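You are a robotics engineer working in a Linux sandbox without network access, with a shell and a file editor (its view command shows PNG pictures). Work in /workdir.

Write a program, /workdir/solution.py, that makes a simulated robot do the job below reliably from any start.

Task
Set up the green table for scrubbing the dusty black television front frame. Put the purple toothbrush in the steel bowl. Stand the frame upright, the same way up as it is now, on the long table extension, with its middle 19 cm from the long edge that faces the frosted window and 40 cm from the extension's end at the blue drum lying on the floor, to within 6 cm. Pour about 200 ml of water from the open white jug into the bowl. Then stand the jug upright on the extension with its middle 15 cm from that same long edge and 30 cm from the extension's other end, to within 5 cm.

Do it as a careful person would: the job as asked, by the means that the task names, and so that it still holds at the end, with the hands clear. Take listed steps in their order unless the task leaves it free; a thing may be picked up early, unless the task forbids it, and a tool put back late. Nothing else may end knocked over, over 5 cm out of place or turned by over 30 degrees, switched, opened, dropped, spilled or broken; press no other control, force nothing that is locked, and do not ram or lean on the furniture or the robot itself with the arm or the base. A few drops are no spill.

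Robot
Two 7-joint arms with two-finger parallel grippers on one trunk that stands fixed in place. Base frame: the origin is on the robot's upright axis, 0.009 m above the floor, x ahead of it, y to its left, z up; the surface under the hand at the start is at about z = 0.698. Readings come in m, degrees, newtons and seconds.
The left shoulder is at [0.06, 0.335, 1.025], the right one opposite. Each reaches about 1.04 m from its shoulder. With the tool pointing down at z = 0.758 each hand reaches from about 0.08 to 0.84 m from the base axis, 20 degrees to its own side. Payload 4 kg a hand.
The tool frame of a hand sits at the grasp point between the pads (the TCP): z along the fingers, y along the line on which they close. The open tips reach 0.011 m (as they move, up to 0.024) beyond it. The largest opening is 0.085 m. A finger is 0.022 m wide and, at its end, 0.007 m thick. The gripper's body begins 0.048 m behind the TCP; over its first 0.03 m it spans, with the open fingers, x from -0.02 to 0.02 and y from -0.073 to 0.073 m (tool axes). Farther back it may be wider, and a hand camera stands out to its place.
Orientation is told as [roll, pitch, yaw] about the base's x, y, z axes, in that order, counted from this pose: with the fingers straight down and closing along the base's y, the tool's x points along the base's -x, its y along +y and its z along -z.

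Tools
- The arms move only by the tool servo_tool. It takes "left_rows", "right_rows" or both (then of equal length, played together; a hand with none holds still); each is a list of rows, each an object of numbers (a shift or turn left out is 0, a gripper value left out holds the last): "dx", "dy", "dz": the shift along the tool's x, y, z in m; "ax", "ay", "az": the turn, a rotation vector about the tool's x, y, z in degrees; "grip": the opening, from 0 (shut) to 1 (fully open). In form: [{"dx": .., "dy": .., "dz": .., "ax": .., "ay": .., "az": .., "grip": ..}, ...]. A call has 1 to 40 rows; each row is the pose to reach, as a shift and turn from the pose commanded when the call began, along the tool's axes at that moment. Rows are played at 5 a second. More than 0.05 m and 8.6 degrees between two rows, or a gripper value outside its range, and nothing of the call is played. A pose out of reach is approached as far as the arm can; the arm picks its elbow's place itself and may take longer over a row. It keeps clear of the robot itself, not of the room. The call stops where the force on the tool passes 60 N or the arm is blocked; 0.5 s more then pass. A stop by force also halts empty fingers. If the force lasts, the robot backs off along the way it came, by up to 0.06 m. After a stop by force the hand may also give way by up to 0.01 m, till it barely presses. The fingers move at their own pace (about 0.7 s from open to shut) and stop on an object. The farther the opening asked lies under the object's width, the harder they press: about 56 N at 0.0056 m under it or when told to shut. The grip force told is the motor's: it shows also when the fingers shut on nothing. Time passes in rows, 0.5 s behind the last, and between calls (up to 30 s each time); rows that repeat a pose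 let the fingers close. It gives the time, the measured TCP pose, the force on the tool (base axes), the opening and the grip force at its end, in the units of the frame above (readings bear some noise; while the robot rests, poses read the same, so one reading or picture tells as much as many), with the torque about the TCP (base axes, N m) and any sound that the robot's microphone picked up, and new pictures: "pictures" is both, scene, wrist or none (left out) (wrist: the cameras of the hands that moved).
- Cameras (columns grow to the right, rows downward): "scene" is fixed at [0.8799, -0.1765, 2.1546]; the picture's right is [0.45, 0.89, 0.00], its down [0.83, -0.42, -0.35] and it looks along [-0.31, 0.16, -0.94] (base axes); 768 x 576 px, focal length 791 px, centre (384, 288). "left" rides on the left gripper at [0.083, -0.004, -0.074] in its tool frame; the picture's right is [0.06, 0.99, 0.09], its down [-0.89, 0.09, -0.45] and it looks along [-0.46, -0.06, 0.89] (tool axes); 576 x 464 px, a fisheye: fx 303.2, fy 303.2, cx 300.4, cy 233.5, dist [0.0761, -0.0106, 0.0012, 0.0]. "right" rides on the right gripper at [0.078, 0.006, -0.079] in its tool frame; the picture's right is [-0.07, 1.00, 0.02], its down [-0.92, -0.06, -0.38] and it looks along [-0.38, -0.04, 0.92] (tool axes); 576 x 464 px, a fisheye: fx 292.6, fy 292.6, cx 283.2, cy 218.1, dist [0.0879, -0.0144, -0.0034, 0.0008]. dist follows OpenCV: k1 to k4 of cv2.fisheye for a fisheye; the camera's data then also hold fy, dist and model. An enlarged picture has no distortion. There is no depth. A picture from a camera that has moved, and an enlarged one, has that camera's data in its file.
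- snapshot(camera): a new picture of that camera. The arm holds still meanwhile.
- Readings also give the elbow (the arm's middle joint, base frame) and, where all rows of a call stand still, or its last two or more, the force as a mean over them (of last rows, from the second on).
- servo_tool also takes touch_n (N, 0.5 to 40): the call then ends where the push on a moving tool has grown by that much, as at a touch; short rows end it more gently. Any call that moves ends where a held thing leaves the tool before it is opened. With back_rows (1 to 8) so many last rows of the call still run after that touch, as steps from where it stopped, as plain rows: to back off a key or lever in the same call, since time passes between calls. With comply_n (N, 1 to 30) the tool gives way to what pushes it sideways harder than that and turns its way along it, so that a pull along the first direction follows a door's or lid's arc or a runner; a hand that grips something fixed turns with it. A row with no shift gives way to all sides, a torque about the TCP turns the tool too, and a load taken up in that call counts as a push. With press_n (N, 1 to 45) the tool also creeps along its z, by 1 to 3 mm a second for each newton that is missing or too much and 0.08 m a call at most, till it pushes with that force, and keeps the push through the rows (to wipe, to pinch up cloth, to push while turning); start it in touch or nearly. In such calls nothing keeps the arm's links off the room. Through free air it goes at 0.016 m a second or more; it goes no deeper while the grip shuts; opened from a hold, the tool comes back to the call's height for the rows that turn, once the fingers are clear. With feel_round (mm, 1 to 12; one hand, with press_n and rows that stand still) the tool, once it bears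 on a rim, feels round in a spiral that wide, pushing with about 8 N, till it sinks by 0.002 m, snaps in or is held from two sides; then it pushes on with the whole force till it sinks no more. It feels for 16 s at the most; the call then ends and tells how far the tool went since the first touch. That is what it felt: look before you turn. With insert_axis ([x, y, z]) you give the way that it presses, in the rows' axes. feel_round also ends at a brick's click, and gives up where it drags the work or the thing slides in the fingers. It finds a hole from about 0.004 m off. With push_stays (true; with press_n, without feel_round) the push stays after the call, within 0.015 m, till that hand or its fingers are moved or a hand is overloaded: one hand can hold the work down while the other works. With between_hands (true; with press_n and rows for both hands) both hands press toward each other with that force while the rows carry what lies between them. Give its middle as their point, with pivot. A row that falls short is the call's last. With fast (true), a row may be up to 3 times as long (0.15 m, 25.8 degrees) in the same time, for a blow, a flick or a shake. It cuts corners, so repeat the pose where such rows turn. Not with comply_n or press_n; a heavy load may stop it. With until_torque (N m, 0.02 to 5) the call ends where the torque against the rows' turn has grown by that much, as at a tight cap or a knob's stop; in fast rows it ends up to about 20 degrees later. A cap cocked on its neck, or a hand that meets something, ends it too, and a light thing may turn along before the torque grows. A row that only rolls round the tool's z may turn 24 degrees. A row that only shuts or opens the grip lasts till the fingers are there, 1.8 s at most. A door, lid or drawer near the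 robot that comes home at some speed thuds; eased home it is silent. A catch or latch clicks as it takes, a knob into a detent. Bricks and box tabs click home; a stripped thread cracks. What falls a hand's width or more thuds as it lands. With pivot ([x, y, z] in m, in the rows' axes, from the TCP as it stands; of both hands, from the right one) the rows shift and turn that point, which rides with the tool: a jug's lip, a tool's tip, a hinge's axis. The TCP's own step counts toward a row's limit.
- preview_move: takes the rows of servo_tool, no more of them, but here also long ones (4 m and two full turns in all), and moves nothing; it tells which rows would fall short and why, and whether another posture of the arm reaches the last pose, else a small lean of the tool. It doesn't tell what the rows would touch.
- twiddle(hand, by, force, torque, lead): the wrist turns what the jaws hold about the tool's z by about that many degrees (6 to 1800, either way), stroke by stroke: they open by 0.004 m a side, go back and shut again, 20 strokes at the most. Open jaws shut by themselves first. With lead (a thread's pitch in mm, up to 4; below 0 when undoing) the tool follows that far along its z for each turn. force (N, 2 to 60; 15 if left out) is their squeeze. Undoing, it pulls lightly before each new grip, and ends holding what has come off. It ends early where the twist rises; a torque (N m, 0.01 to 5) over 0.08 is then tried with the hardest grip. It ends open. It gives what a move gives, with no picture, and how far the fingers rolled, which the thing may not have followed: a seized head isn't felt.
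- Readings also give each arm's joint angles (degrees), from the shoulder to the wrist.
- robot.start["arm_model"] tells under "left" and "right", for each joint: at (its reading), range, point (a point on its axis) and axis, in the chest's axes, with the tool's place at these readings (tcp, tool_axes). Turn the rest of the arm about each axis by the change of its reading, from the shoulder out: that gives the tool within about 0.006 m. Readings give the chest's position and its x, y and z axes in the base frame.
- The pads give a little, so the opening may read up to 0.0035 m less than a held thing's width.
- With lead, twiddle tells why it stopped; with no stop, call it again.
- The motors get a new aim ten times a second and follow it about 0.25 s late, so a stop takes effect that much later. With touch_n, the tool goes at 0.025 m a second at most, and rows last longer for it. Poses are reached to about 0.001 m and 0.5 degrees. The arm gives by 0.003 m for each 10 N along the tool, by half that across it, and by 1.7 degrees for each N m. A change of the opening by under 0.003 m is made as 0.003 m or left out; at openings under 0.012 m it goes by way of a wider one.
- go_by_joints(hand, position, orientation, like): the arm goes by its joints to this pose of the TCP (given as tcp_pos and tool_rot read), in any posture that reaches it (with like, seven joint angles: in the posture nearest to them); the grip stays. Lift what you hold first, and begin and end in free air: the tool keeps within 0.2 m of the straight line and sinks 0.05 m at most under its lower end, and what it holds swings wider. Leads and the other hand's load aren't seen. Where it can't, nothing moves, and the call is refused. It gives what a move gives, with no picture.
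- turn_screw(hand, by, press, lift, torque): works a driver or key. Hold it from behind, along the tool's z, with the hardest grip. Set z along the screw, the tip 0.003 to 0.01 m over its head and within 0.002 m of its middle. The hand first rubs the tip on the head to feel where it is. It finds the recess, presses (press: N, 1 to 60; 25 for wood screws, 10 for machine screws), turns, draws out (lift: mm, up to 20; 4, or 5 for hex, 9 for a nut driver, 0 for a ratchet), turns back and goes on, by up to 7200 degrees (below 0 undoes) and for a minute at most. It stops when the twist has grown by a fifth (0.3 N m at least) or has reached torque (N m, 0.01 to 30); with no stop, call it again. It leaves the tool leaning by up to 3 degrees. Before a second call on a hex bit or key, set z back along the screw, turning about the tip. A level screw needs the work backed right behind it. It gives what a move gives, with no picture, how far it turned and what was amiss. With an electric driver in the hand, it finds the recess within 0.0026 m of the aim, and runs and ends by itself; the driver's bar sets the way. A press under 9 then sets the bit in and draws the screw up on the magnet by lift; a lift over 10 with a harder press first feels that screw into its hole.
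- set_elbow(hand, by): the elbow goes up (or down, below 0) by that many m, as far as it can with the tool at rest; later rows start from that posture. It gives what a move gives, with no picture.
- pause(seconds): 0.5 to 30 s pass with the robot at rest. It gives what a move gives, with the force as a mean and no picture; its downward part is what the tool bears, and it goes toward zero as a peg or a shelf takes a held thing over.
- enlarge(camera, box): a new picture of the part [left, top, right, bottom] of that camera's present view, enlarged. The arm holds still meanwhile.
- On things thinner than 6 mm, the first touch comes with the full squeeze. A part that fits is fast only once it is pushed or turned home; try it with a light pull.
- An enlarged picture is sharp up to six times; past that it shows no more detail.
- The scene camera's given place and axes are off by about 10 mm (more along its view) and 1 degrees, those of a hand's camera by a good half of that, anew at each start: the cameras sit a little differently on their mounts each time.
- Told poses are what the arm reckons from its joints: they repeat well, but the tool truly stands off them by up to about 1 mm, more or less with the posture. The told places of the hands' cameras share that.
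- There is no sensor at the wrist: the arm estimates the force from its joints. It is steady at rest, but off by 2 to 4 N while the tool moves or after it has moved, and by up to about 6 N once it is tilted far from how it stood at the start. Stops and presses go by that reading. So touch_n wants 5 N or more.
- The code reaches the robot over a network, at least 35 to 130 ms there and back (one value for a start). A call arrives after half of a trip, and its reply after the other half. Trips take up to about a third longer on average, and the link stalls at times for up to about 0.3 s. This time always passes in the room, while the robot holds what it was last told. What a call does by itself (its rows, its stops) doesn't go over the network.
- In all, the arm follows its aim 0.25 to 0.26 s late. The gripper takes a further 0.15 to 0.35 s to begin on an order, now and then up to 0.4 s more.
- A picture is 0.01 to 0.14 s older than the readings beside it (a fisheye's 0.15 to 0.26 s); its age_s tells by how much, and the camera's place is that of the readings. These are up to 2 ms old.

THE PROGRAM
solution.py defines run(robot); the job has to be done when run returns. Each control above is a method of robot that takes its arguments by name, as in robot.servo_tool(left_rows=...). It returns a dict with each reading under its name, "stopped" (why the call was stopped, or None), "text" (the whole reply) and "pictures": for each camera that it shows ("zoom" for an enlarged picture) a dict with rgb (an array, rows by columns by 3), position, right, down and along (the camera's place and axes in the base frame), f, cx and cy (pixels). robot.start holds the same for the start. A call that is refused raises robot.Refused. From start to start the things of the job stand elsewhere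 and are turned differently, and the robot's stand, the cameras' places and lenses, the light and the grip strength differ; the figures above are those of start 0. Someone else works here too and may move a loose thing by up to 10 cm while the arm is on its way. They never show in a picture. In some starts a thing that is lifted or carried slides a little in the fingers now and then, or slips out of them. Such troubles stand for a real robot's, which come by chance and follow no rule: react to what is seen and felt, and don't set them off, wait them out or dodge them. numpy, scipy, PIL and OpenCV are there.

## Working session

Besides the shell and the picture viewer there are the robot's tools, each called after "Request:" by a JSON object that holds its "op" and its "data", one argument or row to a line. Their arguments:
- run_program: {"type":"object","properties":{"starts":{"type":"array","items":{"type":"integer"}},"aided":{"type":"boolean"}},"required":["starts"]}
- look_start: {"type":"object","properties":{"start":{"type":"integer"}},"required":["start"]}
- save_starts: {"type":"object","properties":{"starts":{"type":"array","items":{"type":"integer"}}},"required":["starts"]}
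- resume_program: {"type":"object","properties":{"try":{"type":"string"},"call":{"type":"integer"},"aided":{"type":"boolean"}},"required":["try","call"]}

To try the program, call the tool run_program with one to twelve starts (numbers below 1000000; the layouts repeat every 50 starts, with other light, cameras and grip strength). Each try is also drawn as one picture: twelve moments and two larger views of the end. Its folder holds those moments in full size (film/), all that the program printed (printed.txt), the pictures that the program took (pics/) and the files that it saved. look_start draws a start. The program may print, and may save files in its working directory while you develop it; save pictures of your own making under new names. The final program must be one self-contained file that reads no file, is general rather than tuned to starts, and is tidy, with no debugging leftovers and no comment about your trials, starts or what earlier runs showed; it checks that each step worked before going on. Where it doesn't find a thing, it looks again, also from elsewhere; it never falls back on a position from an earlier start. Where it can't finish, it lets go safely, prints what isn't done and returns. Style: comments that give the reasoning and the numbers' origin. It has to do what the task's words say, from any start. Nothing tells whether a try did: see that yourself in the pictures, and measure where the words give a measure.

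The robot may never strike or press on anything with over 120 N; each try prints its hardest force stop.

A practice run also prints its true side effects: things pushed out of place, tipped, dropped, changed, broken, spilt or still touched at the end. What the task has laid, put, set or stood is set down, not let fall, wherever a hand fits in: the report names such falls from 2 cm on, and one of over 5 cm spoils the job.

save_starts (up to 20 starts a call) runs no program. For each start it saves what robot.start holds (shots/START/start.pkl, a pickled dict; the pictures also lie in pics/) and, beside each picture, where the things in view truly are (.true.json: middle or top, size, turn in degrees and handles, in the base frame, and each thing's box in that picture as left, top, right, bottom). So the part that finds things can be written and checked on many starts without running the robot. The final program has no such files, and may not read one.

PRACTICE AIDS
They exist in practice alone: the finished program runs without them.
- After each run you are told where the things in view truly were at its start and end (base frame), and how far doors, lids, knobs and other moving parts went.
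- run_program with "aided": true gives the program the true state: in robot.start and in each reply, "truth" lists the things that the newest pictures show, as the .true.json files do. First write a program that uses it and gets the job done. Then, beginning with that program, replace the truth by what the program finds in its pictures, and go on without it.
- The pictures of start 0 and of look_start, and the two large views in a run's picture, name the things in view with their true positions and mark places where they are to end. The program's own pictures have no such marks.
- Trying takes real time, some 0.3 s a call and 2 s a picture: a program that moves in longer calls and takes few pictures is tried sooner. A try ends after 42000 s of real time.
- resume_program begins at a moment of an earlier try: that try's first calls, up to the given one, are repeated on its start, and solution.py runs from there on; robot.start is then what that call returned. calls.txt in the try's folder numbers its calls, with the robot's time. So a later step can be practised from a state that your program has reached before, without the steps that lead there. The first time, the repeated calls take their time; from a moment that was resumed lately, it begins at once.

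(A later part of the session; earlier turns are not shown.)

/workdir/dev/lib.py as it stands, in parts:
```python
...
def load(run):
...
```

Request:
{"op": "run_program", "data": {
  "starts": [100,103,104,106,109,112,114,119,120,122,124,129]
}}

```text
start 100: the program ran to its end; ended at 336 s after 198 calls; force stops 0; side effects: none; picture: runs/025_start100/film.png
truly, at the start (base frame, m): purple toothbrush middle [0.744, 0.042, 0.706], turned 26.0 degrees; wash bowl middle [0.596, -0.142, 0.743], turned 8.0 degrees; television front frame middle [0.726, 0.262, 0.86], turned -69.0 degrees; table extension top [0.436, -0.044, 0.698], turned -88.0 degrees; water jug middle [0.338, -0.213, 0.83], turned -47.0 degrees
truly, at the end (base frame, m): purple toothbrush middle [0.572, -0.155, 0.758], turned 27.0 degrees; wash bowl middle [0.6, -0.141, 0.743], turned 8.0 degrees; television front frame middle [0.428, 0.191, 0.86], turned -58.0 degrees; table extension top [0.436, -0.044, 0.698], turned -88.0 degrees; water jug middle [0.413, -0.383, 0.83], turned -153.0 degrees
truly, parts that move: pliers handle turns from 0 (shut) to 32 (open) degrees: 0.1 at the start, 0.1 to 0.1 on the way, 0.1 at the end; television channel up key slides from 0 (shut) to 1 (open) mm: -0 at the start, -0 to -0 on the way, -0 at the end; television channel down key slides from 0 (shut) to 1 (open) mm: -0 at the start, -0 to -0 on the way, -0 at the end; television volume up key slides from 0 (shut) to 1 (open) mm: -0 at the start, -0 to -0 on the way, -0 at the end; television volume down key slides from 0 (shut) to 1 (open) mm: -0 at the start, -0 to -0 on the way, -0 at the end; television menu key slides from 0 (shut) to 1 (open) mm: -0 at the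 start, -0 to -0 on the way, -0 at the end; television power key slides from 0 (shut) to 1 (open) mm: -0 at the start, -0 to -0 on the way, -0 at the end
All is done; about 201 ml are in the bowl.

start 103: the program ran to its end; ended at 347 s after 212 calls; force stops 0; side effects: none; picture: runs/025_start103/film.png
truly, at the start (base frame, m): purple toothbrush middle [0.822, 0.061, 0.732], turned 29.0 degrees; wash bowl middle [0.72, -0.136, 0.769], turned 87.0 degrees; television front frame middle [0.791, 0.283, 0.889], turned -66.0 degrees; table extension top [0.514, -0.044, 0.724], turned -84.0 degrees; water jug middle [0.417, -0.221, 0.858], turned -63.0 degrees
truly, at the end (base frame, m): purple toothbrush middle [0.695, -0.152, 0.785], turned 29.0 degrees; wash bowl middle [0.722, -0.135, 0.769], turned 87.0 degrees; television front frame middle [0.491, 0.198, 0.889], turned -70.0 degrees; table extension top [0.514, -0.044, 0.724], turned -84.0 degrees; water jug middle [0.513, -0.396, 0.858], turned -166.0 degrees
truly, parts that move: pliers handle turns from 0 (shut) to 32 (open) degrees: 0.1 at the start, 0.1 to 0.1 on the way, 0.1 at the end; television channel up key slides from 0 (shut) to 2 (open) mm: -0 at the start, -0 to -0 on the way, -0 at the end; television channel down key slides from 0 (shut) to 2 (open) mm: -0 at the start, -0 to -0 on the way, -0 at the end; television volume up key slides from 0 (shut) to 2 (open) mm: -0 at the start, -0 to -0 on the way, -0 at the end; television volume down key slides from 0 (shut) to 2 (open) mm: -0 at the start, -0 to -0 on the way, -0 at the end; television menu key slides from 0 (shut) to 2 (open) mm: -0 at the start, -0 to -0 on the way, -0 at the end; television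 power key slides from 0 (shut) to 2 (open) mm: -0 at the start, -0 to -0 on the way, -0 at the end
All is done; about 202 ml are in the bowl.

start 104: the program ran to its end; ended at 343 s after 192 calls; force stops 0; side effects: none; picture: runs/025_start104/film.png
truly, at the start (base frame, m): purple toothbrush middle [0.745, -0.104, 0.731], turned 18.0 degrees; wash bowl middle [0.598, -0.293, 0.769], turned -106.0 degrees; television front frame middle [0.76, 0.124, 0.891], turned -77.0 degrees; table extension top [0.416, -0.145, 0.724], turned -96.0 degrees; water jug middle [0.348, -0.329, 0.86], turned -108.0 degrees; television channel up key middle [0.833, 0.098, 0.748], slid to -0.0 (shut 0.0, open 0.002); television channel down key middle [0.829, 0.117, 0.748], slid to -0.0 (shut 0.0, open 0.002)
truly, at the end (base frame, m): purple toothbrush middle [0.569, -0.296, 0.785], turned 17.0 degrees; wash bowl middle [0.601, -0.29, 0.769], turned -109.0 degrees; television front frame middle [0.438, 0.113, 0.891], turned -66.0 degrees; table extension top [0.416, -0.145, 0.724], turned -96.0 degrees; water jug middle [0.334, -0.497, 0.86], turned 175.0 degrees
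truly, parts that move: television channel up key slides from 0 (shut) to 2 (open) mm: -0 at the start, -0 to -0 on the way, -0 at the end; television channel down key slides from 0 (shut) to 2 (open) mm: -0 at the start, -0 to -0 on the way, -0 at the end; pliers handle turns from 0 (shut) to 32 (open) degrees: 0.1 at the start, 0.1 to 0.1 on the way, 0.1 at the end; television volume up key slides from 0 (shut) to 2 (open) mm: -0 at the start, -0 to -0 on the way, -0 at the end; television volume down key slides from 0 (shut) to 2 (open) mm: -0 at the start, -0 to -0 on the way, -0 at the end; television menu key slides from 0 (shut) to 2 (open) mm: -0 at the start, -0 to -0 on the way, -0 at the end
All is done; about 201 ml are in the bowl.

start 106: the program ran to its end; ended at 312 s after 188 calls; force stops 0; side effects: water jug tipped; water jug is still touched; picture: runs/025_start106/film.png
truly, at the start (base frame, m): purple toothbrush middle [0.741, -0.003, 0.728], turned 24.0 degrees; wash bowl middle [0.598, -0.203, 0.766], turned -161.0 degrees; television front frame middle [0.733, 0.221, 0.885], turned -72.0 degrees; table extension top [0.424, -0.077, 0.721], turned -90.0 degrees; water jug middle [0.343, -0.256, 0.855], turned -90.0 degrees
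truly, at the end (base frame, m): purple toothbrush middle [0.629, -0.153, 0.781], turned 83.0 degrees; wash bowl middle [0.632, -0.121, 0.766], turned -162.0 degrees; television front frame middle [0.426, 0.164, 0.885], turned -45.0 degrees; table extension top [0.424, -0.077, 0.721], turned -90.0 degrees; water jug middle [0.499, -0.144, 0.946], turned 12.0 degrees; steel scriber middle [0.831, -0.082, 0.723], turned 20.0 degrees; television channel up key middle [0.5, 0.181, 0.745], slid to -0.0 (shut 0.0, open 0.002); small red screwdriver middle [0.904, 0.04, 0.727], turned 32.0 degrees; pink rag middle [0.897, -0.143, 0.73], its own corners [[0.842, -0.075, 0.726], [0.857, -0.234, 0.721], [1.046, -0.176, 0.721], [0.965, -0.067, 0.721]], 77% lying open; pliers handle middle [0.902, -0.066, 0.727], turned to 0.1 degrees (shut 0.0, open 32.0); red pliers middle [0.902, -0.044, 0.727], turned 12.0 degrees
truly, parts that move: pliers handle turns from 0 (shut) to 32 (open) degrees: 0.1 at the start, 0.1 to 0.1 on the way, 0.1 at the end; television channel up key slides from 0 (shut) to 2 (open) mm: -0 at the start, -0 to -0 on the way, -0 at the end; television channel down key slides from 0 (shut) to 2 (open) mm: -0 at the start, -0 to -0 on the way, -0 at the end; television volume up key slides from 0 (shut) to 2 (open) mm: -0 at the start, -0 to -0 on the way, -0 at the end; television volume down key slides from 0 (shut) to 2 (open) mm: -0 at the start, -0 to -0 on the way, -0 at the end; television menu key slides from 0 (shut) to 2 (open) mm: -0 at the start, -0 to -0 on the way, -0 at the end; television power key slides from 0 (shut) to 2 (open) mm: -0 at the start, -0 to -0 on the way, -0 at the end
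, line 1752, in run
    try: _run(Proxy())
         ~~~~^^^^^^^^^
  File "solution.py", line 1674, in run
    do(bench)
    ~~^^^^^^^
  File "solution.py", line 1614, in pour_water
    measure_out(bench, hold, yaws)
    ~~~~~~~~~~~^^^^^^^^^^^^^^^^^^^
  File "solution.py", line 1591, in measure_out
    to_come = let_run(bench, hold)
  File "solution.py", line 1745, in let_run_
    try: r = _let_run(bench, hold)
             ~~~~~~~~^^^^^^^^^^^^^
  File "solution.py", line 1544, in let_run
    hold.arm.call("pause", seconds=0.5)  # a reading a second
    ~~~~~~~~~~~~~^^^^^^^^^^^^^^^^^^^^^^
  File "solution.py", line 812, in call
    reply = getattr(self.robot, control)(**arguments)
  File "solution.py", line 1700, in f
    if t_call - t_start > 8000: raise RuntimeError("real time cutoff")
                                ^^^^^^^^^^^^^^^^^^^^^^^^^^^^^^^^^^^^^^
RuntimeError: real time cutoff

start 109: the program ran to its end; ended at 309 s after 193 calls; force stops 0; side effects: water jug tipped; water jug is still touched; picture: runs/025_start109/film.png
truly, at the start (base frame, m): purple toothbrush middle [0.799, -0.011, 0.73], turned 18.0 degrees; wash bowl middle [0.632, -0.21, 0.767], turned -96.0 degrees; television front frame middle [0.812, 0.213, 0.886], turned -77.0 degrees; table extension top [0.477, -0.053, 0.722], turned -96.0 degrees; water jug middle [0.425, -0.239, 0.856], turned 87.0 degrees
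truly, at the end (base frame, m): purple toothbrush middle [0.602, -0.219, 0.782], turned 18.0 degrees; wash bowl middle [0.633, -0.21, 0.767], turned -96.0 degrees; television front frame middle [0.504, 0.191, 0.886], turned -81.0 degrees; table extension top [0.477, -0.053, 0.722], turned -96.0 degrees; water jug middle [0.488, -0.21, 0.939], turned 12.0 degrees
truly, parts that move: pliers handle turns from 0 (shut) to 32 (open) degrees: 0.1 at the start, 0.1 to 0.1 on the way, 0.1 at the end; television channel up key slides from 0 (shut) to 2 (open) mm: -0 at the start, -0 to -0 on the way, -0 at the end; television channel down key slides from 0 (shut) to 2 (open) mm: -0 at the start, -0 to -0 on the way, -0 at the end; television volume up key slides from 0 (shut) to 2 (open) mm: -0 at the start, -0 to -0 on the way, -0 at the end; television volume down key slides from 0 (shut) to 2 (open) mm: -0 at the start, -0 to -0 on the way, -0 at the end; television menu key slides from 0 (shut) to 2 (open) mm: -0 at the start, -0 to -0 on the way, -0 at the end; television power key slides from 0 (shut) to 2 (open) mm: -0 at the start, -0 to -0 on the way, -0 at the end
, line 1752, in run
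    try: _run(Proxy())
         ~~~~^^^^^^^^^
  File "solution.py", line 1674, in run
    do(bench)
    ~~^^^^^^^
  File "solution.py", line 1614, in pour_water
    measure_out(bench, hold, yaws)
    ~~~~~~~~~~~^^^^^^^^^^^^^^^^^^^
  File "solution.py", line 1591, in measure_out
    to_come = let_run(bench, hold)
  File "solution.py", line 1745, in let_run_
    try: r = _let_run(bench, hold)
             ~~~~~~~~^^^^^^^^^^^^^
  File "solution.py", line 1544, in let_run
    hold.arm.call("pause", seconds=0.5)  # a reading a second
    ~~~~~~~~~~~~~^^^^^^^^^^^^^^^^^^^^^^
  File "solution.py", line 812, in call
    reply = getattr(self.robot, control)(**arguments)
  File "solution.py", line 1700, in f
    if t_call - t_start > 8000: raise RuntimeError("real time cutoff")
                                ^^^^^^^^^^^^^^^^^^^^^^^^^^^^^^^^^^^^^^
RuntimeError: real time cutoff

start 112: the program ran to its end; ended at 283 s after 162 calls; force stops 0; side effects: water jug tipped; water jug is still touched; picture: runs/025_start112/film.png
truly, at the start (base frame, m): purple toothbrush middle [0.776, 0.05, 0.746], turned 27.0 degrees; wash bowl middle [0.6, -0.148, 0.784], turned 89.0 degrees; television front frame middle [0.755, 0.278, 0.906], turned -69.0 degrees; table extension top [0.456, -0.042, 0.738], turned -87.0 degrees; water jug middle [0.375, -0.185, 0.875], turned -2.0 degrees
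truly, at the end (base frame, m): purple toothbrush middle [0.574, -0.16, 0.8], turned 26.0 degrees; wash bowl middle [0.604, -0.146, 0.784], turned 88.0 degrees; television front frame middle [0.438, 0.216, 0.906], turned -57.0 degrees; table extension top [0.456, -0.042, 0.738], turned -87.0 degrees; water jug middle [0.464, -0.167, 0.97], turned 7.0 degrees
truly, parts that move: pliers handle turns from 0 (shut) to 32 (open) degrees: 0.1 at the start, 0.1 to 0.1 on the way, 0.1 at the end; television channel up key slides from 0 (shut) to 2 (open) mm: -0 at the start, -0 to -0 on the way, -0 at the end; television channel down key slides from 0 (shut) to 2 (open) mm: -0 at the start, -0 to -0 on the way, -0 at the end; television volume up key slides from 0 (shut) to 2 (open) mm: -0 at the start, -0 to -0 on the way, -0 at the end; television volume down key slides from 0 (shut) to 2 (open) mm: -0 at the start, -0 to -0 on the way, -0 at the end; television menu key slides from 0 (shut) to 2 (open) mm: -0 at the start, -0 to -0 on the way, -0 at the end; television power key slides from 0 (shut) to 2 (open) mm: -0 at the start, -0 to -0 on the way, -0 at the end
ine 1615, in pour_water
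    hold.retrace(upright, step=0.03, angle=8)
    ~~~~~~~~~~~~^^^^^^^^^^^^^^^^^^^^^^^^^^^^^
  File "solution.py", line 1232, in retrace
    self.arm.move(*map(self.tool_at, back), step=step, angle=angle)
    ~~~~~~~~~~~~~^^^^^^^^^^^^^^^^^^^^^^^^^^^^^^^^^^^^^^^^^^^^^^^^^^
  File "solution.py", line 835, in move
    stopped = self.play(rows[first:first + per_call], **options)
  File "solution.py", line 828, in play
    return self.call("servo_tool", **{self.side + "_rows": rows}, **options)
           ~~~~~~~~~^^^^^^^^^^^^^^^^^^^^^^^^^^^^^^^^^^^^^^^^^^^^^^^^^^^^^^^^
  File "solution.py", line 812, in call
    reply = getattr(self.robot, control)(**arguments)
  File "solution.py", line 1700, in f
    if t_call - t_start > 8000: raise RuntimeError("real time cutoff")
                                ^^^^^^^^^^^^^^^^^^^^^^^^^^^^^^^^^^^^^^
RuntimeError: real time cutoff

start 114: the program ran to its end; ended at 330 s after 200 calls; force stops 0; side effects: water jug tipped; water jug is still touched; picture: runs/025_start114/film.png
truly, at the start (base frame, m): purple toothbrush middle [0.734, -0.077, 0.722], turned 18.0 degrees; wash bowl middle [0.569, -0.272, 0.758], turned -96.0 degrees; television front frame middle [0.748, 0.143, 0.876], turned -77.0 degrees; table extension top [0.418, -0.118, 0.714], turned -96.0 degrees; water jug middle [0.356, -0.208, 0.846], turned 172.0 degrees
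truly, at the end (base frame, m): purple toothbrush middle [0.55, -0.295, 0.773], turned 48.0 degrees; wash bowl middle [0.573, -0.272, 0.758], turned -95.0 degrees; television front frame middle [0.437, 0.111, 0.876], turned -81.0 degrees; table extension top [0.418, -0.118, 0.714], turned -96.0 degrees; water jug middle [0.444, -0.314, 0.939], turned 17.0 degrees; white offcut of wire middle [0.839, -0.352, 0.715]; steel scriber middle [0.814, -0.163, 0.717], turned 15.0 degrees
truly, parts that move: pliers handle turns from 0 (shut) to 32 (open) degrees: 0.1 at the start, 0.1 to 0.1 on the way, 0.1 at the end; television channel up key slides from 0 (shut) to 1 (open) mm: -0 at the start, -0 to -0 on the way, -0 at the end; television channel down key slides from 0 (shut) to 1 (open) mm: -0 at the start, -0 to -0 on the way, -0 at the end; television volume up key slides from 0 (shut) to 1 (open) mm: -0 at the start, -0 to -0 on the way, -0 at the end; television volume down key slides from 0 (shut) to 1 (open) mm: -0 at the start, -0 to -0 on the way, -0 at the end; television menu key slides from 0 (shut) to 1 (open) mm: -0 at the start, -0 to -0 on the way, -0 at the end; television power key slides from 0 (shut) to 1 (open) mm: -0 at the start, -0 to -0 on the way, -0 at the end
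While trying to put the toothbrush in the bowl: the right arm stopped: stopped in row 5 (right hand): the held thing left the tool; the commanded pose is now the measured one.
ine 1615, in pour_water
    hold.retrace(upright, step=0.03, angle=8)
    ~~~~~~~~~~~~^^^^^^^^^^^^^^^^^^^^^^^^^^^^^
  File "solution.py", line 1232, in retrace
    self.arm.move(*map(self.tool_at, back), step=step, angle=angle)
    ~~~~~~~~~~~~~^^^^^^^^^^^^^^^^^^^^^^^^^^^^^^^^^^^^^^^^^^^^^^^^^^
  File "solution.py", line 835, in move
    stopped = self.play(rows[first:first + per_call], **options)
  File "solution.py", line 828, in play
    return self.call("servo_tool", **{self.side + "_rows": rows}, **options)
           ~~~~~~~~~^^^^^^^^^^^^^^^^^^^^^^^^^^^^^^^^^^^^^^^^^^^^^^^^^^^^^^^^
  File "solution.py", line 812, in call
    reply = getattr(self.robot, control)(**arguments)
  File "solution.py", line 1700, in f
    if t_call - t_start > 8000: raise RuntimeError("real time cutoff")
                                ^^^^^^^^^^^^^^^^^^^^^^^^^^^^^^^^^^^^^^
RuntimeError: real time cutoff

start 119: the program ran to its end; ended at 297 s after 177 calls; force stops 0; side effects: water jug tipped; water jug is still touched; picture: runs/025_start119/film.png
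truly, at the start (base frame, m): purple toothbrush middle [0.776, 0.087, 0.724], turned 30.0 degrees; wash bowl middle [0.628, -0.125, 0.761], turned 22.0 degrees; television front frame middle [0.743, 0.31, 0.881], turned -65.0 degrees; table extension top [0.469, -0.02, 0.716], turned -84.0 degrees; water jug middle [0.398, -0.142, 0.85], turned -88.0 degrees
truly, at the end (base frame, m): purple toothbrush middle [0.603, -0.14, 0.776], turned 30.0 degrees; wash bowl middle [0.631, -0.123, 0.761], turned 22.0 degrees; television front frame middle [0.444, 0.222, 0.881], turned -54.0 degrees; table extension top [0.469, -0.02, 0.716], turned -84.0 degrees; water jug middle [0.503, -0.146, 0.942], turned 14.0 degrees; steel scriber middle [0.874, 0.019, 0.719], turned 27.0 degrees; television channel up key middle [0.52, 0.228, 0.74], slid to -0.0 (shut 0.0, open 0.002)
truly, parts that move: pliers handle turns from 0 (shut) to 32 (open) degrees: 0.1 at the start, 0.1 to 0.1 on the way, 0.1 at the end; television channel up key slides from 0 (shut) to 2 (open) mm: -0 at the start, -0 to -0 on the way, -0 at the end; television channel down key slides from 0 (shut) to 2 (open) mm: -0 at the start, -0 to -0 on the way, -0 at the end; television volume up key slides from 0 (shut) to 2 (open) mm: -0 at the start, -0 to -0 on the way, -0 at the end; television volume down key slides from 0 (shut) to 2 (open) mm: -0 at the start, -0 to -0 on the way, -0 at the end; television menu key slides from 0 (shut) to 2 (open) mm: -0 at the start, -0 to -0 on the way, -0 at the end; television power key slides from 0 (shut) to 2 (open) mm: -0 at the start, -0 to -0 on the way, -0 at the end
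, line 1752, in run
    try: _run(Proxy())
         ~~~~^^^^^^^^^
  File "solution.py", line 1674, in run
    do(bench)
    ~~^^^^^^^
  File "solution.py", line 1614, in pour_water
    measure_out(bench, hold, yaws)
    ~~~~~~~~~~~^^^^^^^^^^^^^^^^^^^
  File "solution.py", line 1591, in measure_out
    to_come = let_run(bench, hold)
  File "solution.py", line 1745, in let_run_
    try: r = _let_run(bench, hold)
             ~~~~~~~~^^^^^^^^^^^^^
  File "solution.py", line 1544, in let_run
    hold.arm.call("pause", seconds=0.5)  # a reading a second
    ~~~~~~~~~~~~~^^^^^^^^^^^^^^^^^^^^^^
  File "solution.py", line 812, in call
    reply = getattr(self.robot, control)(**arguments)
  File "solution.py", line 1700, in f
    if t_call - t_start > 8000: raise RuntimeError("real time cutoff")
                                ^^^^^^^^^^^^^^^^^^^^^^^^^^^^^^^^^^^^^^
RuntimeError: real time cutoff

start 120: the program ran to its end; ended at 281 s after 167 calls; force stops 0; side effects: water jug tipped; water jug is still touched; picture: runs/025_start120/film.png
truly, at the start (base frame, m): purple toothbrush middle [0.791, -0.043, 0.733], turned 22.0 degrees; wash bowl middle [0.655, -0.243, 0.77], turned -82.0 degrees; television front frame middle [0.79, 0.186, 0.892], turned -73.0 degrees; table extension top [0.466, -0.106, 0.725], turned -92.0 degrees; water jug middle [0.36, -0.183, 0.861], turned 176.0 degrees
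truly, at the end (base frame, m): purple toothbrush middle [0.637, -0.267, 0.786], turned 52.0 degrees; wash bowl middle [0.656, -0.241, 0.77], turned -82.0 degrees; television front frame middle [0.477, 0.149, 0.892], turned -76.0 degrees; table extension top [0.466, -0.106, 0.725], turned -92.0 degrees; water jug middle [0.514, -0.242, 0.951], turned -4.0 degrees; steel scriber middle [0.879, -0.126, 0.727], turned 18.0 degrees
truly, parts that move: pliers handle turns from 0 (shut) to 32 (open) degrees: 0.1 at the start, 0.1 to 0.1 on the way, 0.1 at the end; television channel up key slides from 0 (shut) to 2 (open) mm: -0 at the start, -0 to -0 on the way, -0 at the end; television channel down key slides from 0 (shut) to 2 (open) mm: -0 at the start, -0 to -0 on the way, -0 at the end; television volume up key slides from 0 (shut) to 2 (open) mm: -0 at the start, -0 to -0 on the way, -0 at the end; television volume down key slides from 0 (shut) to 2 (open) mm: -0 at the start, -0 to -0 on the way, -0 at the end; television menu key slides from 0 (shut) to 2 (open) mm: -0 at the start, -0 to -0 on the way, -0 at the end; television power key slides from 0 (shut) to 2 (open) mm: -0 at the start, -0 to -0 on the way, -0 at the end
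ine 1615, in pour_water
    hold.retrace(upright, step=0.03, angle=8)
    ~~~~~~~~~~~~^^^^^^^^^^^^^^^^^^^^^^^^^^^^^
  File "solution.py", line 1232, in retrace
    self.arm.move(*map(self.tool_at, back), step=step, angle=angle)
    ~~~~~~~~~~~~~^^^^^^^^^^^^^^^^^^^^^^^^^^^^^^^^^^^^^^^^^^^^^^^^^^
  File "solution.py", line 835, in move
    stopped = self.play(rows[first:first + per_call], **options)
  File "solution.py", line 828, in play
    return self.call("servo_tool", **{self.side + "_rows": rows}, **options)
           ~~~~~~~~~^^^^^^^^^^^^^^^^^^^^^^^^^^^^^^^^^^^^^^^^^^^^^^^^^^^^^^^^
  File "solution.py", line 812, in call
    reply = getattr(self.robot, control)(**arguments)
  File "solution.py", line 1700, in f
    if t_call - t_start > 8000: raise RuntimeError("real time cutoff")
                                ^^^^^^^^^^^^^^^^^^^^^^^^^^^^^^^^^^^^^^
RuntimeError: real time cutoff

start 122: the program ran to its end; ended at 345 s after 205 calls; force stops 0; side effects: water jug tipped; water jug is still touched; picture: runs/025_start122/film.png
truly, at the start (base frame, m): purple toothbrush middle [0.778, -0.063, 0.734], turned 20.0 degrees; wash bowl middle [0.583, -0.256, 0.771], turned -17.0 degrees; television front frame middle [0.783, 0.162, 0.89], turned -75.0 degrees; table extension top [0.456, -0.116, 0.726], turned -94.0 degrees; water jug middle [0.329, -0.315, 0.86], turned -93.0 degrees
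truly, at the end (base frame, m): purple toothbrush middle [0.555, -0.267, 0.786], turned 20.0 degrees; wash bowl middle [0.586, -0.255, 0.771], turned -17.0 degrees; television front frame middle [0.473, 0.125, 0.89], turned -79.0 degrees; table extension top [0.456, -0.116, 0.726], turned -94.0 degrees; water jug middle [0.411, -0.255, 0.924], turned -176.0 degrees
truly, parts that move: pliers handle turns from 0 (shut) to 32 (open) degrees: 0.1 at the start, 0.1 to 0.1 on the way, 0.1 at the end; television channel up key slides from 0 (shut) to 2 (open) mm: -0 at the start, -0 to -0 on the way, -0 at the end; television channel down key slides from 0 (shut) to 2 (open) mm: -0 at the start, -0 to -0 on the way, -0 at the end; television volume up key slides from 0 (shut) to 2 (open) mm: -0 at the start, -0 to -0 on the way, -0 at the end; television volume down key slides from 0 (shut) to 2 (open) mm: -0 at the start, -0 to -0 on the way, -0 at the end; television menu key slides from 0 (shut) to 2 (open) mm: -0 at the start, -0 to -0 on the way, -0 at the end; television power key slides from 0 (shut) to 2 (open) mm: -0 at the start, -0 to -0 on the way, -0 at the end
While trying to pour the water: there is no clear way to take the jug.
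ine 1615, in pour_water
    hold.retrace(upright, step=0.03, angle=8)
    ~~~~~~~~~~~~^^^^^^^^^^^^^^^^^^^^^^^^^^^^^
  File "solution.py", line 1232, in retrace
    self.arm.move(*map(self.tool_at, back), step=step, angle=angle)
    ~~~~~~~~~~~~~^^^^^^^^^^^^^^^^^^^^^^^^^^^^^^^^^^^^^^^^^^^^^^^^^^
  File "solution.py", line 835, in move
    stopped = self.play(rows[first:first + per_call], **options)
  File "solution.py", line 828, in play
    return self.call("servo_tool", **{self.side + "_rows": rows}, **options)
           ~~~~~~~~~^^^^^^^^^^^^^^^^^^^^^^^^^^^^^^^^^^^^^^^^^^^^^^^^^^^^^^^^
  File "solution.py", line 812, in call
    reply = getattr(self.robot, control)(**arguments)
  File "solution.py", line 1700, in f
    if t_call - t_start > 8000: raise RuntimeError("real time cutoff")
                                ^^^^^^^^^^^^^^^^^^^^^^^^^^^^^^^^^^^^^^
RuntimeError: real time cutoff

start 124: the program ran to its end; ended at 278 s after 168 calls; force stops 0; side effects: water jug tipped; water jug is still touched; picture: runs/025_start124/film.png
truly, at the start (base frame, m): purple toothbrush middle [0.783, 0.082, 0.741], turned 28.0 degrees; wash bowl middle [0.628, -0.13, 0.779], turned -177.0 degrees; television front frame middle [0.755, 0.309, 0.901], turned -67.0 degrees; table extension top [0.467, -0.02, 0.733], turned -85.0 degrees; water jug middle [0.417, -0.248, 0.87], turned -82.0 degrees
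truly, at the end (base frame, m): purple toothbrush middle [0.595, -0.151, 0.797], turned 29.0 degrees; wash bowl middle [0.624, -0.138, 0.779], turned 179.0 degrees; television front frame middle [0.443, 0.236, 0.901], turned -70.0 degrees; table extension top [0.467, -0.02, 0.733], turned -85.0 degrees; water jug middle [0.47, -0.166, 0.948], turned 8.0 degrees
truly, parts that move: pliers handle turns from 0 (shut) to 32 (open) degrees: 0.1 at the start, 0.1 to 0.1 on the way, 0.1 at the end; television channel up key slides from 0 (shut) to 2 (open) mm: -0 at the start, -0 to -0 on the way, -0 at the end; television channel down key slides from 0 (shut) to 2 (open) mm: -0 at the start, -0 to -0 on the way, -0 at the end; television volume up key slides from 0 (shut) to 2 (open) mm: -0 at the start, -0 to -0 on the way, -0 at the end; television volume down key slides from 0 (shut) to 2 (open) mm: -0 at the start, -0 to -0 on the way, -0 at the end; television menu key slides from 0 (shut) to 2 (open) mm: -0 at the start, -0 to -0 on the way, -0 at the end; television power key slides from 0 (shut) to 2 (open) mm: -0 at the start, -0 to -0 on the way, -0 at the end
, line 1752, in run
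    try: _run(Proxy())
         ~~~~^^^^^^^^^
  File "solution.py", line 1674, in run
    do(bench)
    ~~^^^^^^^
  File "solution.py", line 1614, in pour_water
    measure_out(bench, hold, yaws)
    ~~~~~~~~~~~^^^^^^^^^^^^^^^^^^^
  File "solution.py", line 1591, in measure_out
    to_come = let_run(bench, hold)
  File "solution.py", line 1745, in let_run_
    try: r = _let_run(bench, hold)
             ~~~~~~~~^^^^^^^^^^^^^
  File "solution.py", line 1544, in let_run
    hold.arm.call("pause", seconds=0.5)  # a reading a second
    ~~~~~~~~~~~~~^^^^^^^^^^^^^^^^^^^^^^
  File "solution.py", line 812, in call
    reply = getattr(self.robot, control)(**arguments)
  File "solution.py", line 1700, in f
    if t_call - t_start > 8000: raise RuntimeError("real time cutoff")
                                ^^^^^^^^^^^^^^^^^^^^^^^^^^^^^^^^^^^^^^
RuntimeError: real time cutoff

start 129: the program ran to its end; ended at 300 s after 172 calls; force stops 0; side effects: water jug is still touched; picture: runs/025_start129/film.png
truly, at the start (base frame, m): purple toothbrush middle [0.744, 0.016, 0.727], turned 20.0 degrees; wash bowl middle [0.597, -0.173, 0.764], turned 4.0 degrees; television front frame middle [0.748, 0.241, 0.884], turned -75.0 degrees; table extension top [0.423, -0.04, 0.72], turned -93.0 degrees; water jug middle [0.304, -0.187, 0.853], turned -35.0 degrees; television menu key middle [0.801, 0.292, 0.743], slid to -0.0 (shut 0.0, open 0.002); television volume down key middle [0.806, 0.274, 0.743], slid to -0.0 (shut 0.0, open 0.002); television power key middle [0.795, 0.311, 0.743], slid to -0.0 (shut 0.0, open 0.002); television volume up key middle [0.811, 0.256, 0.743], slid to -0.0 (shut 0.0, open 0.002); television channel up key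 middle [0.821, 0.219, 0.743], slid to -0.0 (shut 0.0, open 0.002)
truly, at the end (base frame, m): purple toothbrush middle [0.571, -0.183, 0.78], turned 21.0 degrees; wash bowl middle [0.601, -0.172, 0.764], turned 4.0 degrees; television front frame middle [0.437, 0.203, 0.884], turned -64.0 degrees; table extension top [0.423, -0.04, 0.72], turned -93.0 degrees; water jug middle [0.363, -0.385, 0.855], turned -155.0 degrees
truly, parts that move: television menu key slides from 0 (shut) to 2 (open) mm: -0 at the start, -0 to -0 on the way, -0 at the end; television volume down key slides from 0 (shut) to 2 (open) mm: -0 at the start, -0 to -0 on the way, -0 at the end; television power key slides from 0 (shut) to 2 (open) mm: -0 at the start, -0 to -0 on the way, -0 at the end; television volume up key slides from 0 (shut) to 2 (open) mm: -0 at the start, -0 to -0 on the way, -0 at the end; television channel up key slides from 0 (shut) to 2 (open) mm: -0 at the start, -0 to -0 on the way, -0 at the end; pliers handle turns from 0 (shut) to 32 (open) degrees: 0.1 at the start, 0.1 to 0.1 on the way, 0.1 at the end; television channel down key slides from 0 (shut) to 2 (open) mm: -0 at the start, -0 to -0 on the way, -0 at the end
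^^^
  File "solution.py", line 1674, in run
    do(bench)
    ~~^^^^^^^
  File "solution.py", line 1619, in pour_water
    hold.set_down()
    ~~~~~~~~~~~~~^^
  File "solution.py", line 1240, in set_down
    self.let_go(backed(self.arm.pose, STANDOFF))
    ~~~~~~~~~~~^^^^^^^^^^^^^^^^^^^^^^^^^^^^^^^^^
  File "solution.py", line 1247, in let_go
    self.arm.grip(self.handling.opening)
    ~~~~~~~~~~~~~^^^^^^^^^^^^^^^^^^^^^^^
  File "solution.py", line 852, in grip
    self.call("servo_tool", **{self.side + "_rows": [row] * 3})
    ~~~~~~~~~^^^^^^^^^^^^^^^^^^^^^^^^^^^^^^^^^^^^^^^^^^^^^^^^^^
  File "solution.py", line 812, in call
    reply = getattr(self.robot, control)(**arguments)
  File "solution.py", line 1700, in f
    if t_call - t_start > 8000: raise RuntimeError("real time cutoff")
                                ^^^^^^^^^^^^^^^^^^^^^^^^^^^^^^^^^^^^^^
RuntimeError: real time cutoff
```

```bash
cd /workdir; sed -i 's/> 8000/> 20000/' dev/trace.py; for d in runs/025_*; do echo $d $(tail -1 $d/log.txt) "|" $(grep POURED $d/log.txt | awk '{printf "%s+%s ",$4,$7}') "| rs" $(grep RESIGHT $d/log.txt | awk '{printf "%s/%d ",$4,$6*1000}'); done | cut -c10-260; grep -E "WAY|SPOT|TROUBLE" runs/025_start122/log.txt | awk '/SPOT jug/{n++} n>=3' | uniq -f2 -c | head -60 | cut -c1-110
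```

```text
start100 198 336.0 REAL 7038 s, cpu 69 s | 0+0 0+0 0+0 0+0 0+0 88+22 201+23 | rs 0.52/2 0.50/6 0.41/11 0.40/3 0.38/3 0.36/3 0.35/7 0.34/6 0.33/9 0.48/8
start103 212 346.9 REAL 7959 s, cpu 77 s | 0+0 0+0 0+0 0+0 0+0 0+0 0+0 19+3 138+22 202+23 | rs 0.55/6 0.49/9 0.43/10 0.47/65 0.44/10 0.48/2 0.48/3 0.48/5 0.44/5 0.39/7 0.39/10 0.48/4
start104 192 342.2 REAL 7266 s, cpu 70 s | 0+0 10+2 10+0 10+0 41+7 201+20 | rs 0.51/6 0.50/7 0.44/10 0.40/7 0.40/8 0.41/7 0.41/6 0.44/11 0.49/12
start106 189 311.9 REAL 8113 s, cpu 70 s | 0+0 0+0 0+0 0+0 33+5 | rs 0.50/8 0.48/9 0.42/2 0.36/5 0.35/4 0.36/5 0.37/5 0.38/6
start109 194 309.3 REAL 8234 s, cpu 70 s | 0+0 4+1 4+0 4+0 4+0 4+0 4+0 8+1 | rs 0.45/6 0.47/7 0.43/7 0.39/16 0.39/31 0.38/5 0.37/8 0.37/12 0.30/61 0.36/8 0.36/9 0.37/17
start112 163 283.0 REAL 8148 s, cpu 60 s | 0+0 0+0 77+21 200+15 | rs 0.49/6 0.48/8 0.44/11 0.34/6 0.33/4 0.31/8
start114 201 329.9 REAL 8033 s, cpu 65 s | 0+0 6+1 6+0 6+0 73+15 201+12 | rs 0.57/48 0.51/32 0.40/14 0.42/18 0.47/25 0.46/5 0.45/1 0.44/7
start119 178 297.2 REAL 8075 s, cpu 61 s | 0+0 0+0 0+0 0+0 27+5 116+14 | rs 0.53/10 0.49/29 0.40/3 0.33/7 0.34/11 0.35/12 0.36/12 0.35/16
start120 168 280.6 REAL 8167 s, cpu 59 s | 0+0 0+0 17+4 131+38 200+11 | rs 0.51/4 0.47/5 0.46/7 0.40/8 0.40/8 0.42/5
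start122 206 344.6 REAL 8173 s, cpu 72 s | 0+0 0+0 15+3 56+11 197+7 | rs 0.45/6 0.48/6 0.42/10 0.37/12 0.37/11 0.35/10
start124 169 278.3 REAL 8098 s, cpu 60 s | 0+0 0+0 0+0 12+2 108+23 | rs 0.45/12 0.45/2 0.41/30 0.33/22 0.31/36 0.31/7 0.34/14
start129 173 300.2 REAL 8007 s, cpu 65 s | 0+0 0+0 0+0 56+16 154+30 201+28 | rs 0.55/5 0.52/2 0.44/7 0.40/10 0.40/11 0.39/12 0.41/12 0.51/12
      1  69 127.1 SPOT jug True m0.55 [ 0.3294 -0.3156] -92.6 s1.008  0.5s
      1  73 136.0 WAY 0.25 left [ 36.  55.  14.  75. 108.  56. 131.]
      1  84 158.7 SPOT bowl True m0.46 [ 0.5852 -0.2573] 0.0 s0.990  0.2s
      1  84 158.7 SPOT television frame True m0.48 [0.4745 0.1196] -79.8 s0.989  0.8s
      1  84 158.7 SPOT jug True m0.56 [ 0.3295 -0.3158] -92.4 s1.008  0.4s
      1  84 158.7 WAY inf
      1  84 158.7 WAY 1.27 right [-78.  91. -69.  77.   5. 107. 112.]
      1  84 158.7 WAY 0.24 right [110. -40.  57. 107.  33.  96.  34.]
      1  84 158.7 WAY 4.00 right [ -72.  110. -104.   70. -155. -103.  -95.]
      1  84 158.7 WAY inf
      1  84 158.7 WAY 4.74 right [-72.  94. -74.  60.   3. 108. 108.]
      1  84 158.7 WAY 27.76 right [-73.  93. -71.  69.   5. 109. 111.]
      1  84 158.7 WAY 15.39 right [-66.  96. -77.  61.   4. 102. 105.]
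      1  84 158.7 WAY inf
      1  84 158.7 WAY 8.53 right [-65.  95. -75.  50.   3. 112. 107.]
      1  84 158.7 WAY 0.24 right [110. -40.  57. 107.  33.  96.  34.]
      1  93 176.2 SPOT jug True m0.49 [ 0.3297 -0.3151] -93.0 s1.003  0.6s
      1  93 176.2 SPOT bowl True m0.58 [ 0.5838 -0.2548] 0.0 s0.995  0.1s
      1  93 176.2 SPOT television frame True m0.48 [0.4733 0.1196] -79.8 s0.985  0.8s
      1  97 184.5 WAY 0.29 right [110. -41.  64. 117.  36.  85.  33.]
      1 101 195.1 WAY 1.32 right [102. -83. 124.  80.  -1. 107. 124.]
      1 109 205.7 SPOT jug True m0.42 [ 0.3959 -0.3453] -124.9 s1.011  0.7s
      1 109 205.7 SPOT bowl True m0.47 [ 0.5843 -0.2546] 0.0 s0.985  0.1s
      1 109 205.7 SPOT television frame True m0.49 [0.4731 0.1195] -79.8 s0.992  0.9s
      1 109 205.7 WAY inf
      1 109 205.7 TROUBLE there is no clear way to take the jug
      1 117 218.1 SPOT bowl True m0.52 [ 0.5851 -0.2564] 0.0 s0.992  0.2s
      1 117 218.1 SPOT television frame True m0.48 [0.4737 0.1191] -79.6 s0.989  0.8s
      1 117 218.1 SPOT jug True m0.48 [ 0.3966 -0.3441] -124.5 s1.009  0.4s
      1 117 218.1 WAY inf
      1 117 218.1 WAY 32.50 right [-73.  92. -69.  65.   4. 114. 112.]
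      1 117 218.1 WAY 2.60 right [-66.  20. -85.  95.  20.  83.  69.]
      1 117 218.1 WAY 5.18 right [-66.  96. -76.  56.   3. 106. 106.]
      1 117 218.1 WAY 1.89 right [-63.  14. -74.  95.  14.  81. -13.]
      1 117 218.1 WAY 4.13 right [-76.  86. -58.  73.  -1. 111. 122.]
      1 117 218.1 WAY 1.45 right [-65.  28. -94.  95.  28.  87. 104.]
      1 117 218.1 WAY 4.24 right [-72.  95. -75.  65.   4. 103. 106.]
      1 117 218.1 WAY 1.71 right [-63.  14. -74.  95.  14.  81. -13.]
      3 117 218.1 WAY inf
      1 117 218.1 WAY 13.83 right [-71.  94. -73.  55.   3. 113. 109.]
      2 117 218.1 WAY inf
      1 117 218.1 WAY 5.41 right [-109.   64.    8.  137.   97.  -93.   21.]
      1 117 218.1 WAY inf
      1 117 218.1 WAY 5.02 right [-114.   63.   12.  134.  104.  -95.   18.]
      1 117 218.1 WAY inf
      1 117 218.1 WAY 6.78 right [-102.   64.    4.  139.   87.  -93.   23.]
      1 117 218.1 WAY inf
      1 117 218.1 WAY 1.45 right [-65.  28. -94.  95.  28.  87. 104.]
      1 125 235.1 SPOT jug True m0.43 [ 0.3965 -0.3456] -125.7 s0.999  0.6s
      1 125 235.1 SPOT bowl True m0.57 [ 0.5838 -0.2548] 0.0 s0.995  0.1s
      1 125 235.1 SPOT television frame True m0.49 [0.4735 0.1198] -79.8 s0.985  0.8s
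      1 129 243.5 WAY 1.42 right [-63.  31. -89. 105.  32.  77. 100.]
      1 133 254.1 WAY 3.65 right [-76.  86. -58.  73.  -1. 111. 122.]
      1 140 260.9 SPOT jug True m0.47 [ 0.3624 -0.3398] -134.9 s1.008  0.6s
      1 140 260.9 SPOT bowl True m0.49 [ 0.584  -0.2555] 0.0 s0.981  0.1s
      1 140 260.9 SPOT television frame True m0.49 [0.4733 0.1189] -79.7 s0.992  0.9s
      1 147 270.0 WAY 0.25 right [-78.  81. -59.  93.  -3.  95. 121.]
      1 151 274.8 SPOT bowl True m0.50 [ 0.5845 -0.2537] 0.0 s0.993  0.2s
      1 151 274.8 SPOT television frame True m0.49 [0.473  0.1201] -79.8 s0.989  0.9s
      1 155 283.1 SPOT bowl True m0.52 [ 0.5841 -0.2542] 0.0 s0.985  0.2s
```

```bash
cd /workdir && awk '{t+=$4; if ($4>60) printf "%s %s sim %s real %s (cum %d)\n",$1,$2,$3,$4,t}' runs/025_start103/times.txt | awk 'NR<=8 || NR%8==0' | head -20;  awk '{t+=$4; if ($4>60) printf "%s %s sim %s real %s (cum %d)\n",$1,$2,$3,$4,t}' runs/025_start124/times.txt | awk 'NR<=8 || NR%8==0' | head -20; for d in runs/025_*; do echo $(grep "SPOT bowl" $d/log.txt | awk '{print $6}' | sort | head -1) $(grep "SPOT jug" $d/log.txt | awk '{print $6}' | sort | head -2) $(grep "SPOT tele" $d/log.txt | awk '{print $7}' | sort | head -2); done
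```

```text
120 pause sim 6.60 real 609.1 (cum 952)
124 servo_tool sim 3.80 real 138.4 (cum 1098)
125 pause sim 1.10 real 204.4 (cum 1302)
146 pause sim 1.00 real 124.3 (cum 1505)
153 servo_tool sim 2.70 real 76.6 (cum 1592)
154 pause sim 1.00 real 193.6 (cum 1786)
161 servo_tool sim 2.80 real 114.7 (cum 1970)
162 pause sim 1.10 real 197.7 (cum 2167)
179 pause sim 1.10 real 208.6 (cum 3354)
187 pause sim 1.10 real 246.4 (cum 5144)
195 pause sim 1.10 real 229.1 (cum 7015)
123 pause sim 6.50 real 525.9 (cum 849)
127 servo_tool sim 2.80 real 81.1 (cum 937)
128 pause sim 1.10 real 200.8 (cum 1138)
129 pause sim 1.00 real 200.7 (cum 1339)
130 pause sim 1.10 real 201.5 (cum 1540)
131 pause sim 1.10 real 207.8 (cum 1748)
135 servo_tool sim 2.70 real 489.4 (cum 2292)
136 pause sim 1.10 real 214.1 (cum 2506)
154 pause sim 1.10 real 237.7 (cum 4612)
162 pause sim 1.10 real 263.1 (cum 6645)
m0.47 m0.25 m0.50 m0.41 m0.42
m0.52 m0.36 m0.46 m0.42 m0.42
m0.47 m0.24 m0.45 m0.39 m0.39
m0.55 m0.27 m0.29 m0.39 m0.40
m0.36 m0.33 m0.42 m0.43 m0.43
m0.51 m0.18 m0.45 m0.43 m0.43
m0.23 m0.37 m0.37 m0.42 m0.42
m0.53 m0.30 m0.50 m0.44 m0.44
m0.32 m0.48 m0.49 m0.40 m0.43
m0.46 m0.17 m0.42 m0.44 m0.46
m0.48 m0.38 m0.41 m0.37 m0.39
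m0.38 m0.39 m0.49 m0.42 m0.43
```

```bash
cd /workdir && python3 - <<'E'
import glob,re,numpy as np
for f in sorted(glob.glob('runs/025_*/log.txt')):
    last={}
    for l in open(f):
        m=re.search(r'SPOT (\w+).* (True|False) m([\d.]+) \[\s*([-\d.]+)\s+([-\d.]+)\s*\] ([-\d.]+)',l)
        if m:
            n,ok,mm,x,y,yaw=m.groups(); p=np.array([float(x),float(y)])
            if n!='toothbrush' and float(mm)<.35: print(f[14:17],l.strip()[:90],'jump',None if n not in last else round(np.linalg.norm(p-last[n]),3))
            last[n]=p
E
for s in 103 109 124; do echo == $s; awk '/RESIGHT/{n++} n>=3' runs/025_start$s/log.txt | grep -E "servo|RESIGHT" | head -21 | sed -E 's/F \[[^]]*\]//; s/was.*//' | cut -c1-120; done; python3 -c "
import pickle;print(pickle.load(open('/workdir/shots/0/start.pkl','rb'))['arm_model']['right']['range'])"
```

```text
100 39  87.3 SPOT jug False m0.25 [ 0.3381 -0.2134] -46.5 s0.989  0.4s jump 0.0
104 41  96.3 SPOT jug False m0.24 [ 0.3467 -0.3278] -109.0 s1.019  0.5s jump 0.0
106 38  81.8 SPOT jug False m0.27 [ 0.3419 -0.2565] -90.4 s1.005  0.5s jump 0.0
106 45  97.1 SPOT jug False m0.29 [ 0.3419 -0.2565] -90.4 s1.005  0.5s jump 0.0
109 37  85.5 SPOT jug True m0.33 [ 0.4206 -0.2386] 83.9 s0.987  0.5s jump 0.003
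112 38  85.1 SPOT jug False m0.18 [ 0.3754 -0.1841] -2.4 s1.027  0.5s jump 0.0
114 38  87.1 SPOT bowl False m0.23 [ 0.5689 -0.2711] 0.0 s0.968  0.2s jump 0.0
114 59 118.5 SPOT bowl False m0.24 [ 0.5686 -0.2709] 0.0 s0.968  0.3s jump 0.0
119 39  86.7 SPOT jug True m0.30 [ 0.3993 -0.1446] -88.9 s1.025  0.5s jump 0.003
120 38  84.4 SPOT bowl True m0.32 [ 0.6543 -0.2415] 0.0 s1.020  0.3s jump 0.002
122 37  82.1 SPOT jug False m0.17 [ 0.3293 -0.3155] -92.4 s1.002  0.5s jump 0.0
== 103
118 230.8 RESIGHT 0.43 apart 0.010 
119 236.3 servo r 15 [0.6205, -0.1221, 1.0074]  w 0.024 32.9 [-31  49 -40  88 -48  53  23] 
123 242.9 RESIGHT 0.47 apart 0.065 
124 246.7 servo r 6 [0.6128, -0.1184, 1.0113]  w 0.024 32.9 [-28  65 -42  69 -42  77  26] 
130 249.9 RESIGHT 0.44 apart 0.010 
131 252.6 servo r 1 [0.6174, -0.1192, 1.0097]  w 0.024 33.0 [-27  65 -42  68 -42  78  24] 
137 255.8 RESIGHT 0.48 apart 0.002 
138 258.5 servo r 1 [0.6217, -0.1205, 1.0101]  w 0.024 33.1 [-27  66 -42  66 -43  79  21] 
144 261.6 RESIGHT 0.48 apart 0.003 
145 264.3 servo r 1 [0.6269, -0.1211, 1.0098]  w 0.024 32.4 [-26  68 -41  64 -43  81  18] 
152 268.5 RESIGHT 0.48 apart 0.005 
153 271.2 servo r 1 [0.6309, -0.1214, 1.0095]  w 0.024 32.9 [-25  68 -41  62 -44  82  16] 
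160 275.4 RESIGHT 0.44 apart 0.005 
161 278.2 servo r 1 [0.6368, -0.1224, 1.0091]  w 0.024 32.9 [-25  69 -40  60 -44  83  14] 
167 281.4 RESIGHT 0.39 apart 0.007 
168 284.1 servo r 1 [0.643, -0.1256, 1.0088]  w 0.024 33.2 [-24  71 -40  57 -44  85  10] 
177 290.5 RESIGHT 0.39 apart 0.010 
178 293.1 servo r 1 [0.6481, -0.1261, 1.0074]  w 0.024 32.7 [-23  72 -40  55 -45  86   8] 
185 300.4 servo r 1 [0.6536, -0.1274, 1.0057]  w 0.024 33.2 [-23  73 -40  53 -45  88   5] 
192 307.6 servo r 1 [0.6562, -0.1286, 1.0056]  w 0.024 32.7 [-22  74 -39  52 -45  89   3] 
198 317.8 servo r 21 [0.5915, -0.1157, 1.012]  w 0.024 33.2 [-30  60 -44  78 -41  70  37] 
== 109
121 233.6 RESIGHT 0.43 apart 0.007 
122 239.1 servo r 15 [0.5279, -0.2161, 1.0018]  w 0.024 26.4 [-47  53 -52  88 -25  68  17] 
126 245.6 RESIGHT 0.39 apart 0.016 
127 248.9 servo r 1 [0.5329, -0.2158, 1.0029]  w 0.024 26.4 [-45  54 -51  85 -25  70  14] 
133 252.1 RESIGHT 0.39 apart 0.031 
134 255.8 servo r 2 [0.5347, -0.2078, 1.0066]  w 0.024 27.6 [-44  51 -51  86 -26  69  11] 
143 262.2 RESIGHT 0.38 apart 0.005 
144 265.1 servo r 1 [0.5385, -0.2096, 1.0063]  w 0.024 26.9 [-42  52 -49  84 -25  71   8] 
151 269.4 RESIGHT 0.37 apart 0.008 
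152 272.2 servo r 1 [0.5444, -0.2113, 1.0048]  w 0.024 26.5 [-41  53 -48  82 -25  73   6] 
158 275.4 RESIGHT 0.37 apart 0.012 
159 278.0 servo r 1 [0.5498, -0.2109, 1.0051]  w 0.0245 26.7 [-40  54 -47  79 -25  75   3] 
168 284.4 RESIGHT 0.30 apart 0.061 
169 288.3 servo r 6 [0.54, -0.2106, 0.9963]  w 0.0245 27.0 [-36  70 -51  66 -25  93  12] 
175 291.5 RESIGHT 0.36 apart 0.008 
176 294.2 servo r 1 [0.5433, -0.2115, 0.9954]  w 0.0245 26.6 [-36  71 -50  64 -26  94  10] 
182 297.4 RESIGHT 0.36 apart 0.009 
183 300.0 servo r 1 [0.5477, -0.2111, 0.9947]  w 0.0245 27.2 [-35  72 -50  62 -26  95   7] 
192 306.4 RESIGHT 0.37 apart 0.017 
193 309.3 servo r 1 [0.5518, -0.2117, 0.9936]  w 0.0245 26.6 [-34  73 -49  61 -27  97   5] 
== 124
121 223.8 RESIGHT 0.41 apart 0.030 
122 229.3 servo r 15 [0.5092, -0.1561, 1.0025]  w 0.0243 77.4 [-39  49 -52  89 -24  66  16] 
126 235.8 RESIGHT 0.33 apart 0.022 
127 238.6 servo r 1 [0.5229, -0.1544, 1.004]  w 0.0243 77.6 [-36  52 -51  84 -24  70  13] 
134 242.9 RESIGHT 0.31 apart 0.036 
135 245.6 servo r 1 [0.5165, -0.1619, 1.0071]  w 0.0243 77.7 [-37  52 -50  84 -24  72  12] 
144 252.1 RESIGHT 0.31 apart 0.007 
145 255.6 servo r 1 [0.5203, -0.1597, 1.0048]  w 0.0243 77.5 [-35  53 -49  81 -24  74  10] 
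151 258.8 RESIGHT 0.34 apart 0.014 
152 261.4 servo r 1 [0.525, -0.1593, 1.0043]  w 0.0243 77.7 [-34  54 -48  79 -24  76   8] 
159 268.9 servo r 1 [0.5307, -0.1591, 1.0047]  w 0.0243 77.4 [-32  55 -47  76 -24  79   4] 
166 276.1 servo r 1 [0.5338, -0.1583, 1.0041]  w 0.0243 77.8 [-31  56 -47  74 -24  80   2] 
[[-175.0, 175.0], [-126.0, 126.0], [-175.0, 175.0], [2.0, 145.0], [-175.0, 175.0], [-117.0, 117.0], [-175.0, 175.0]]
```

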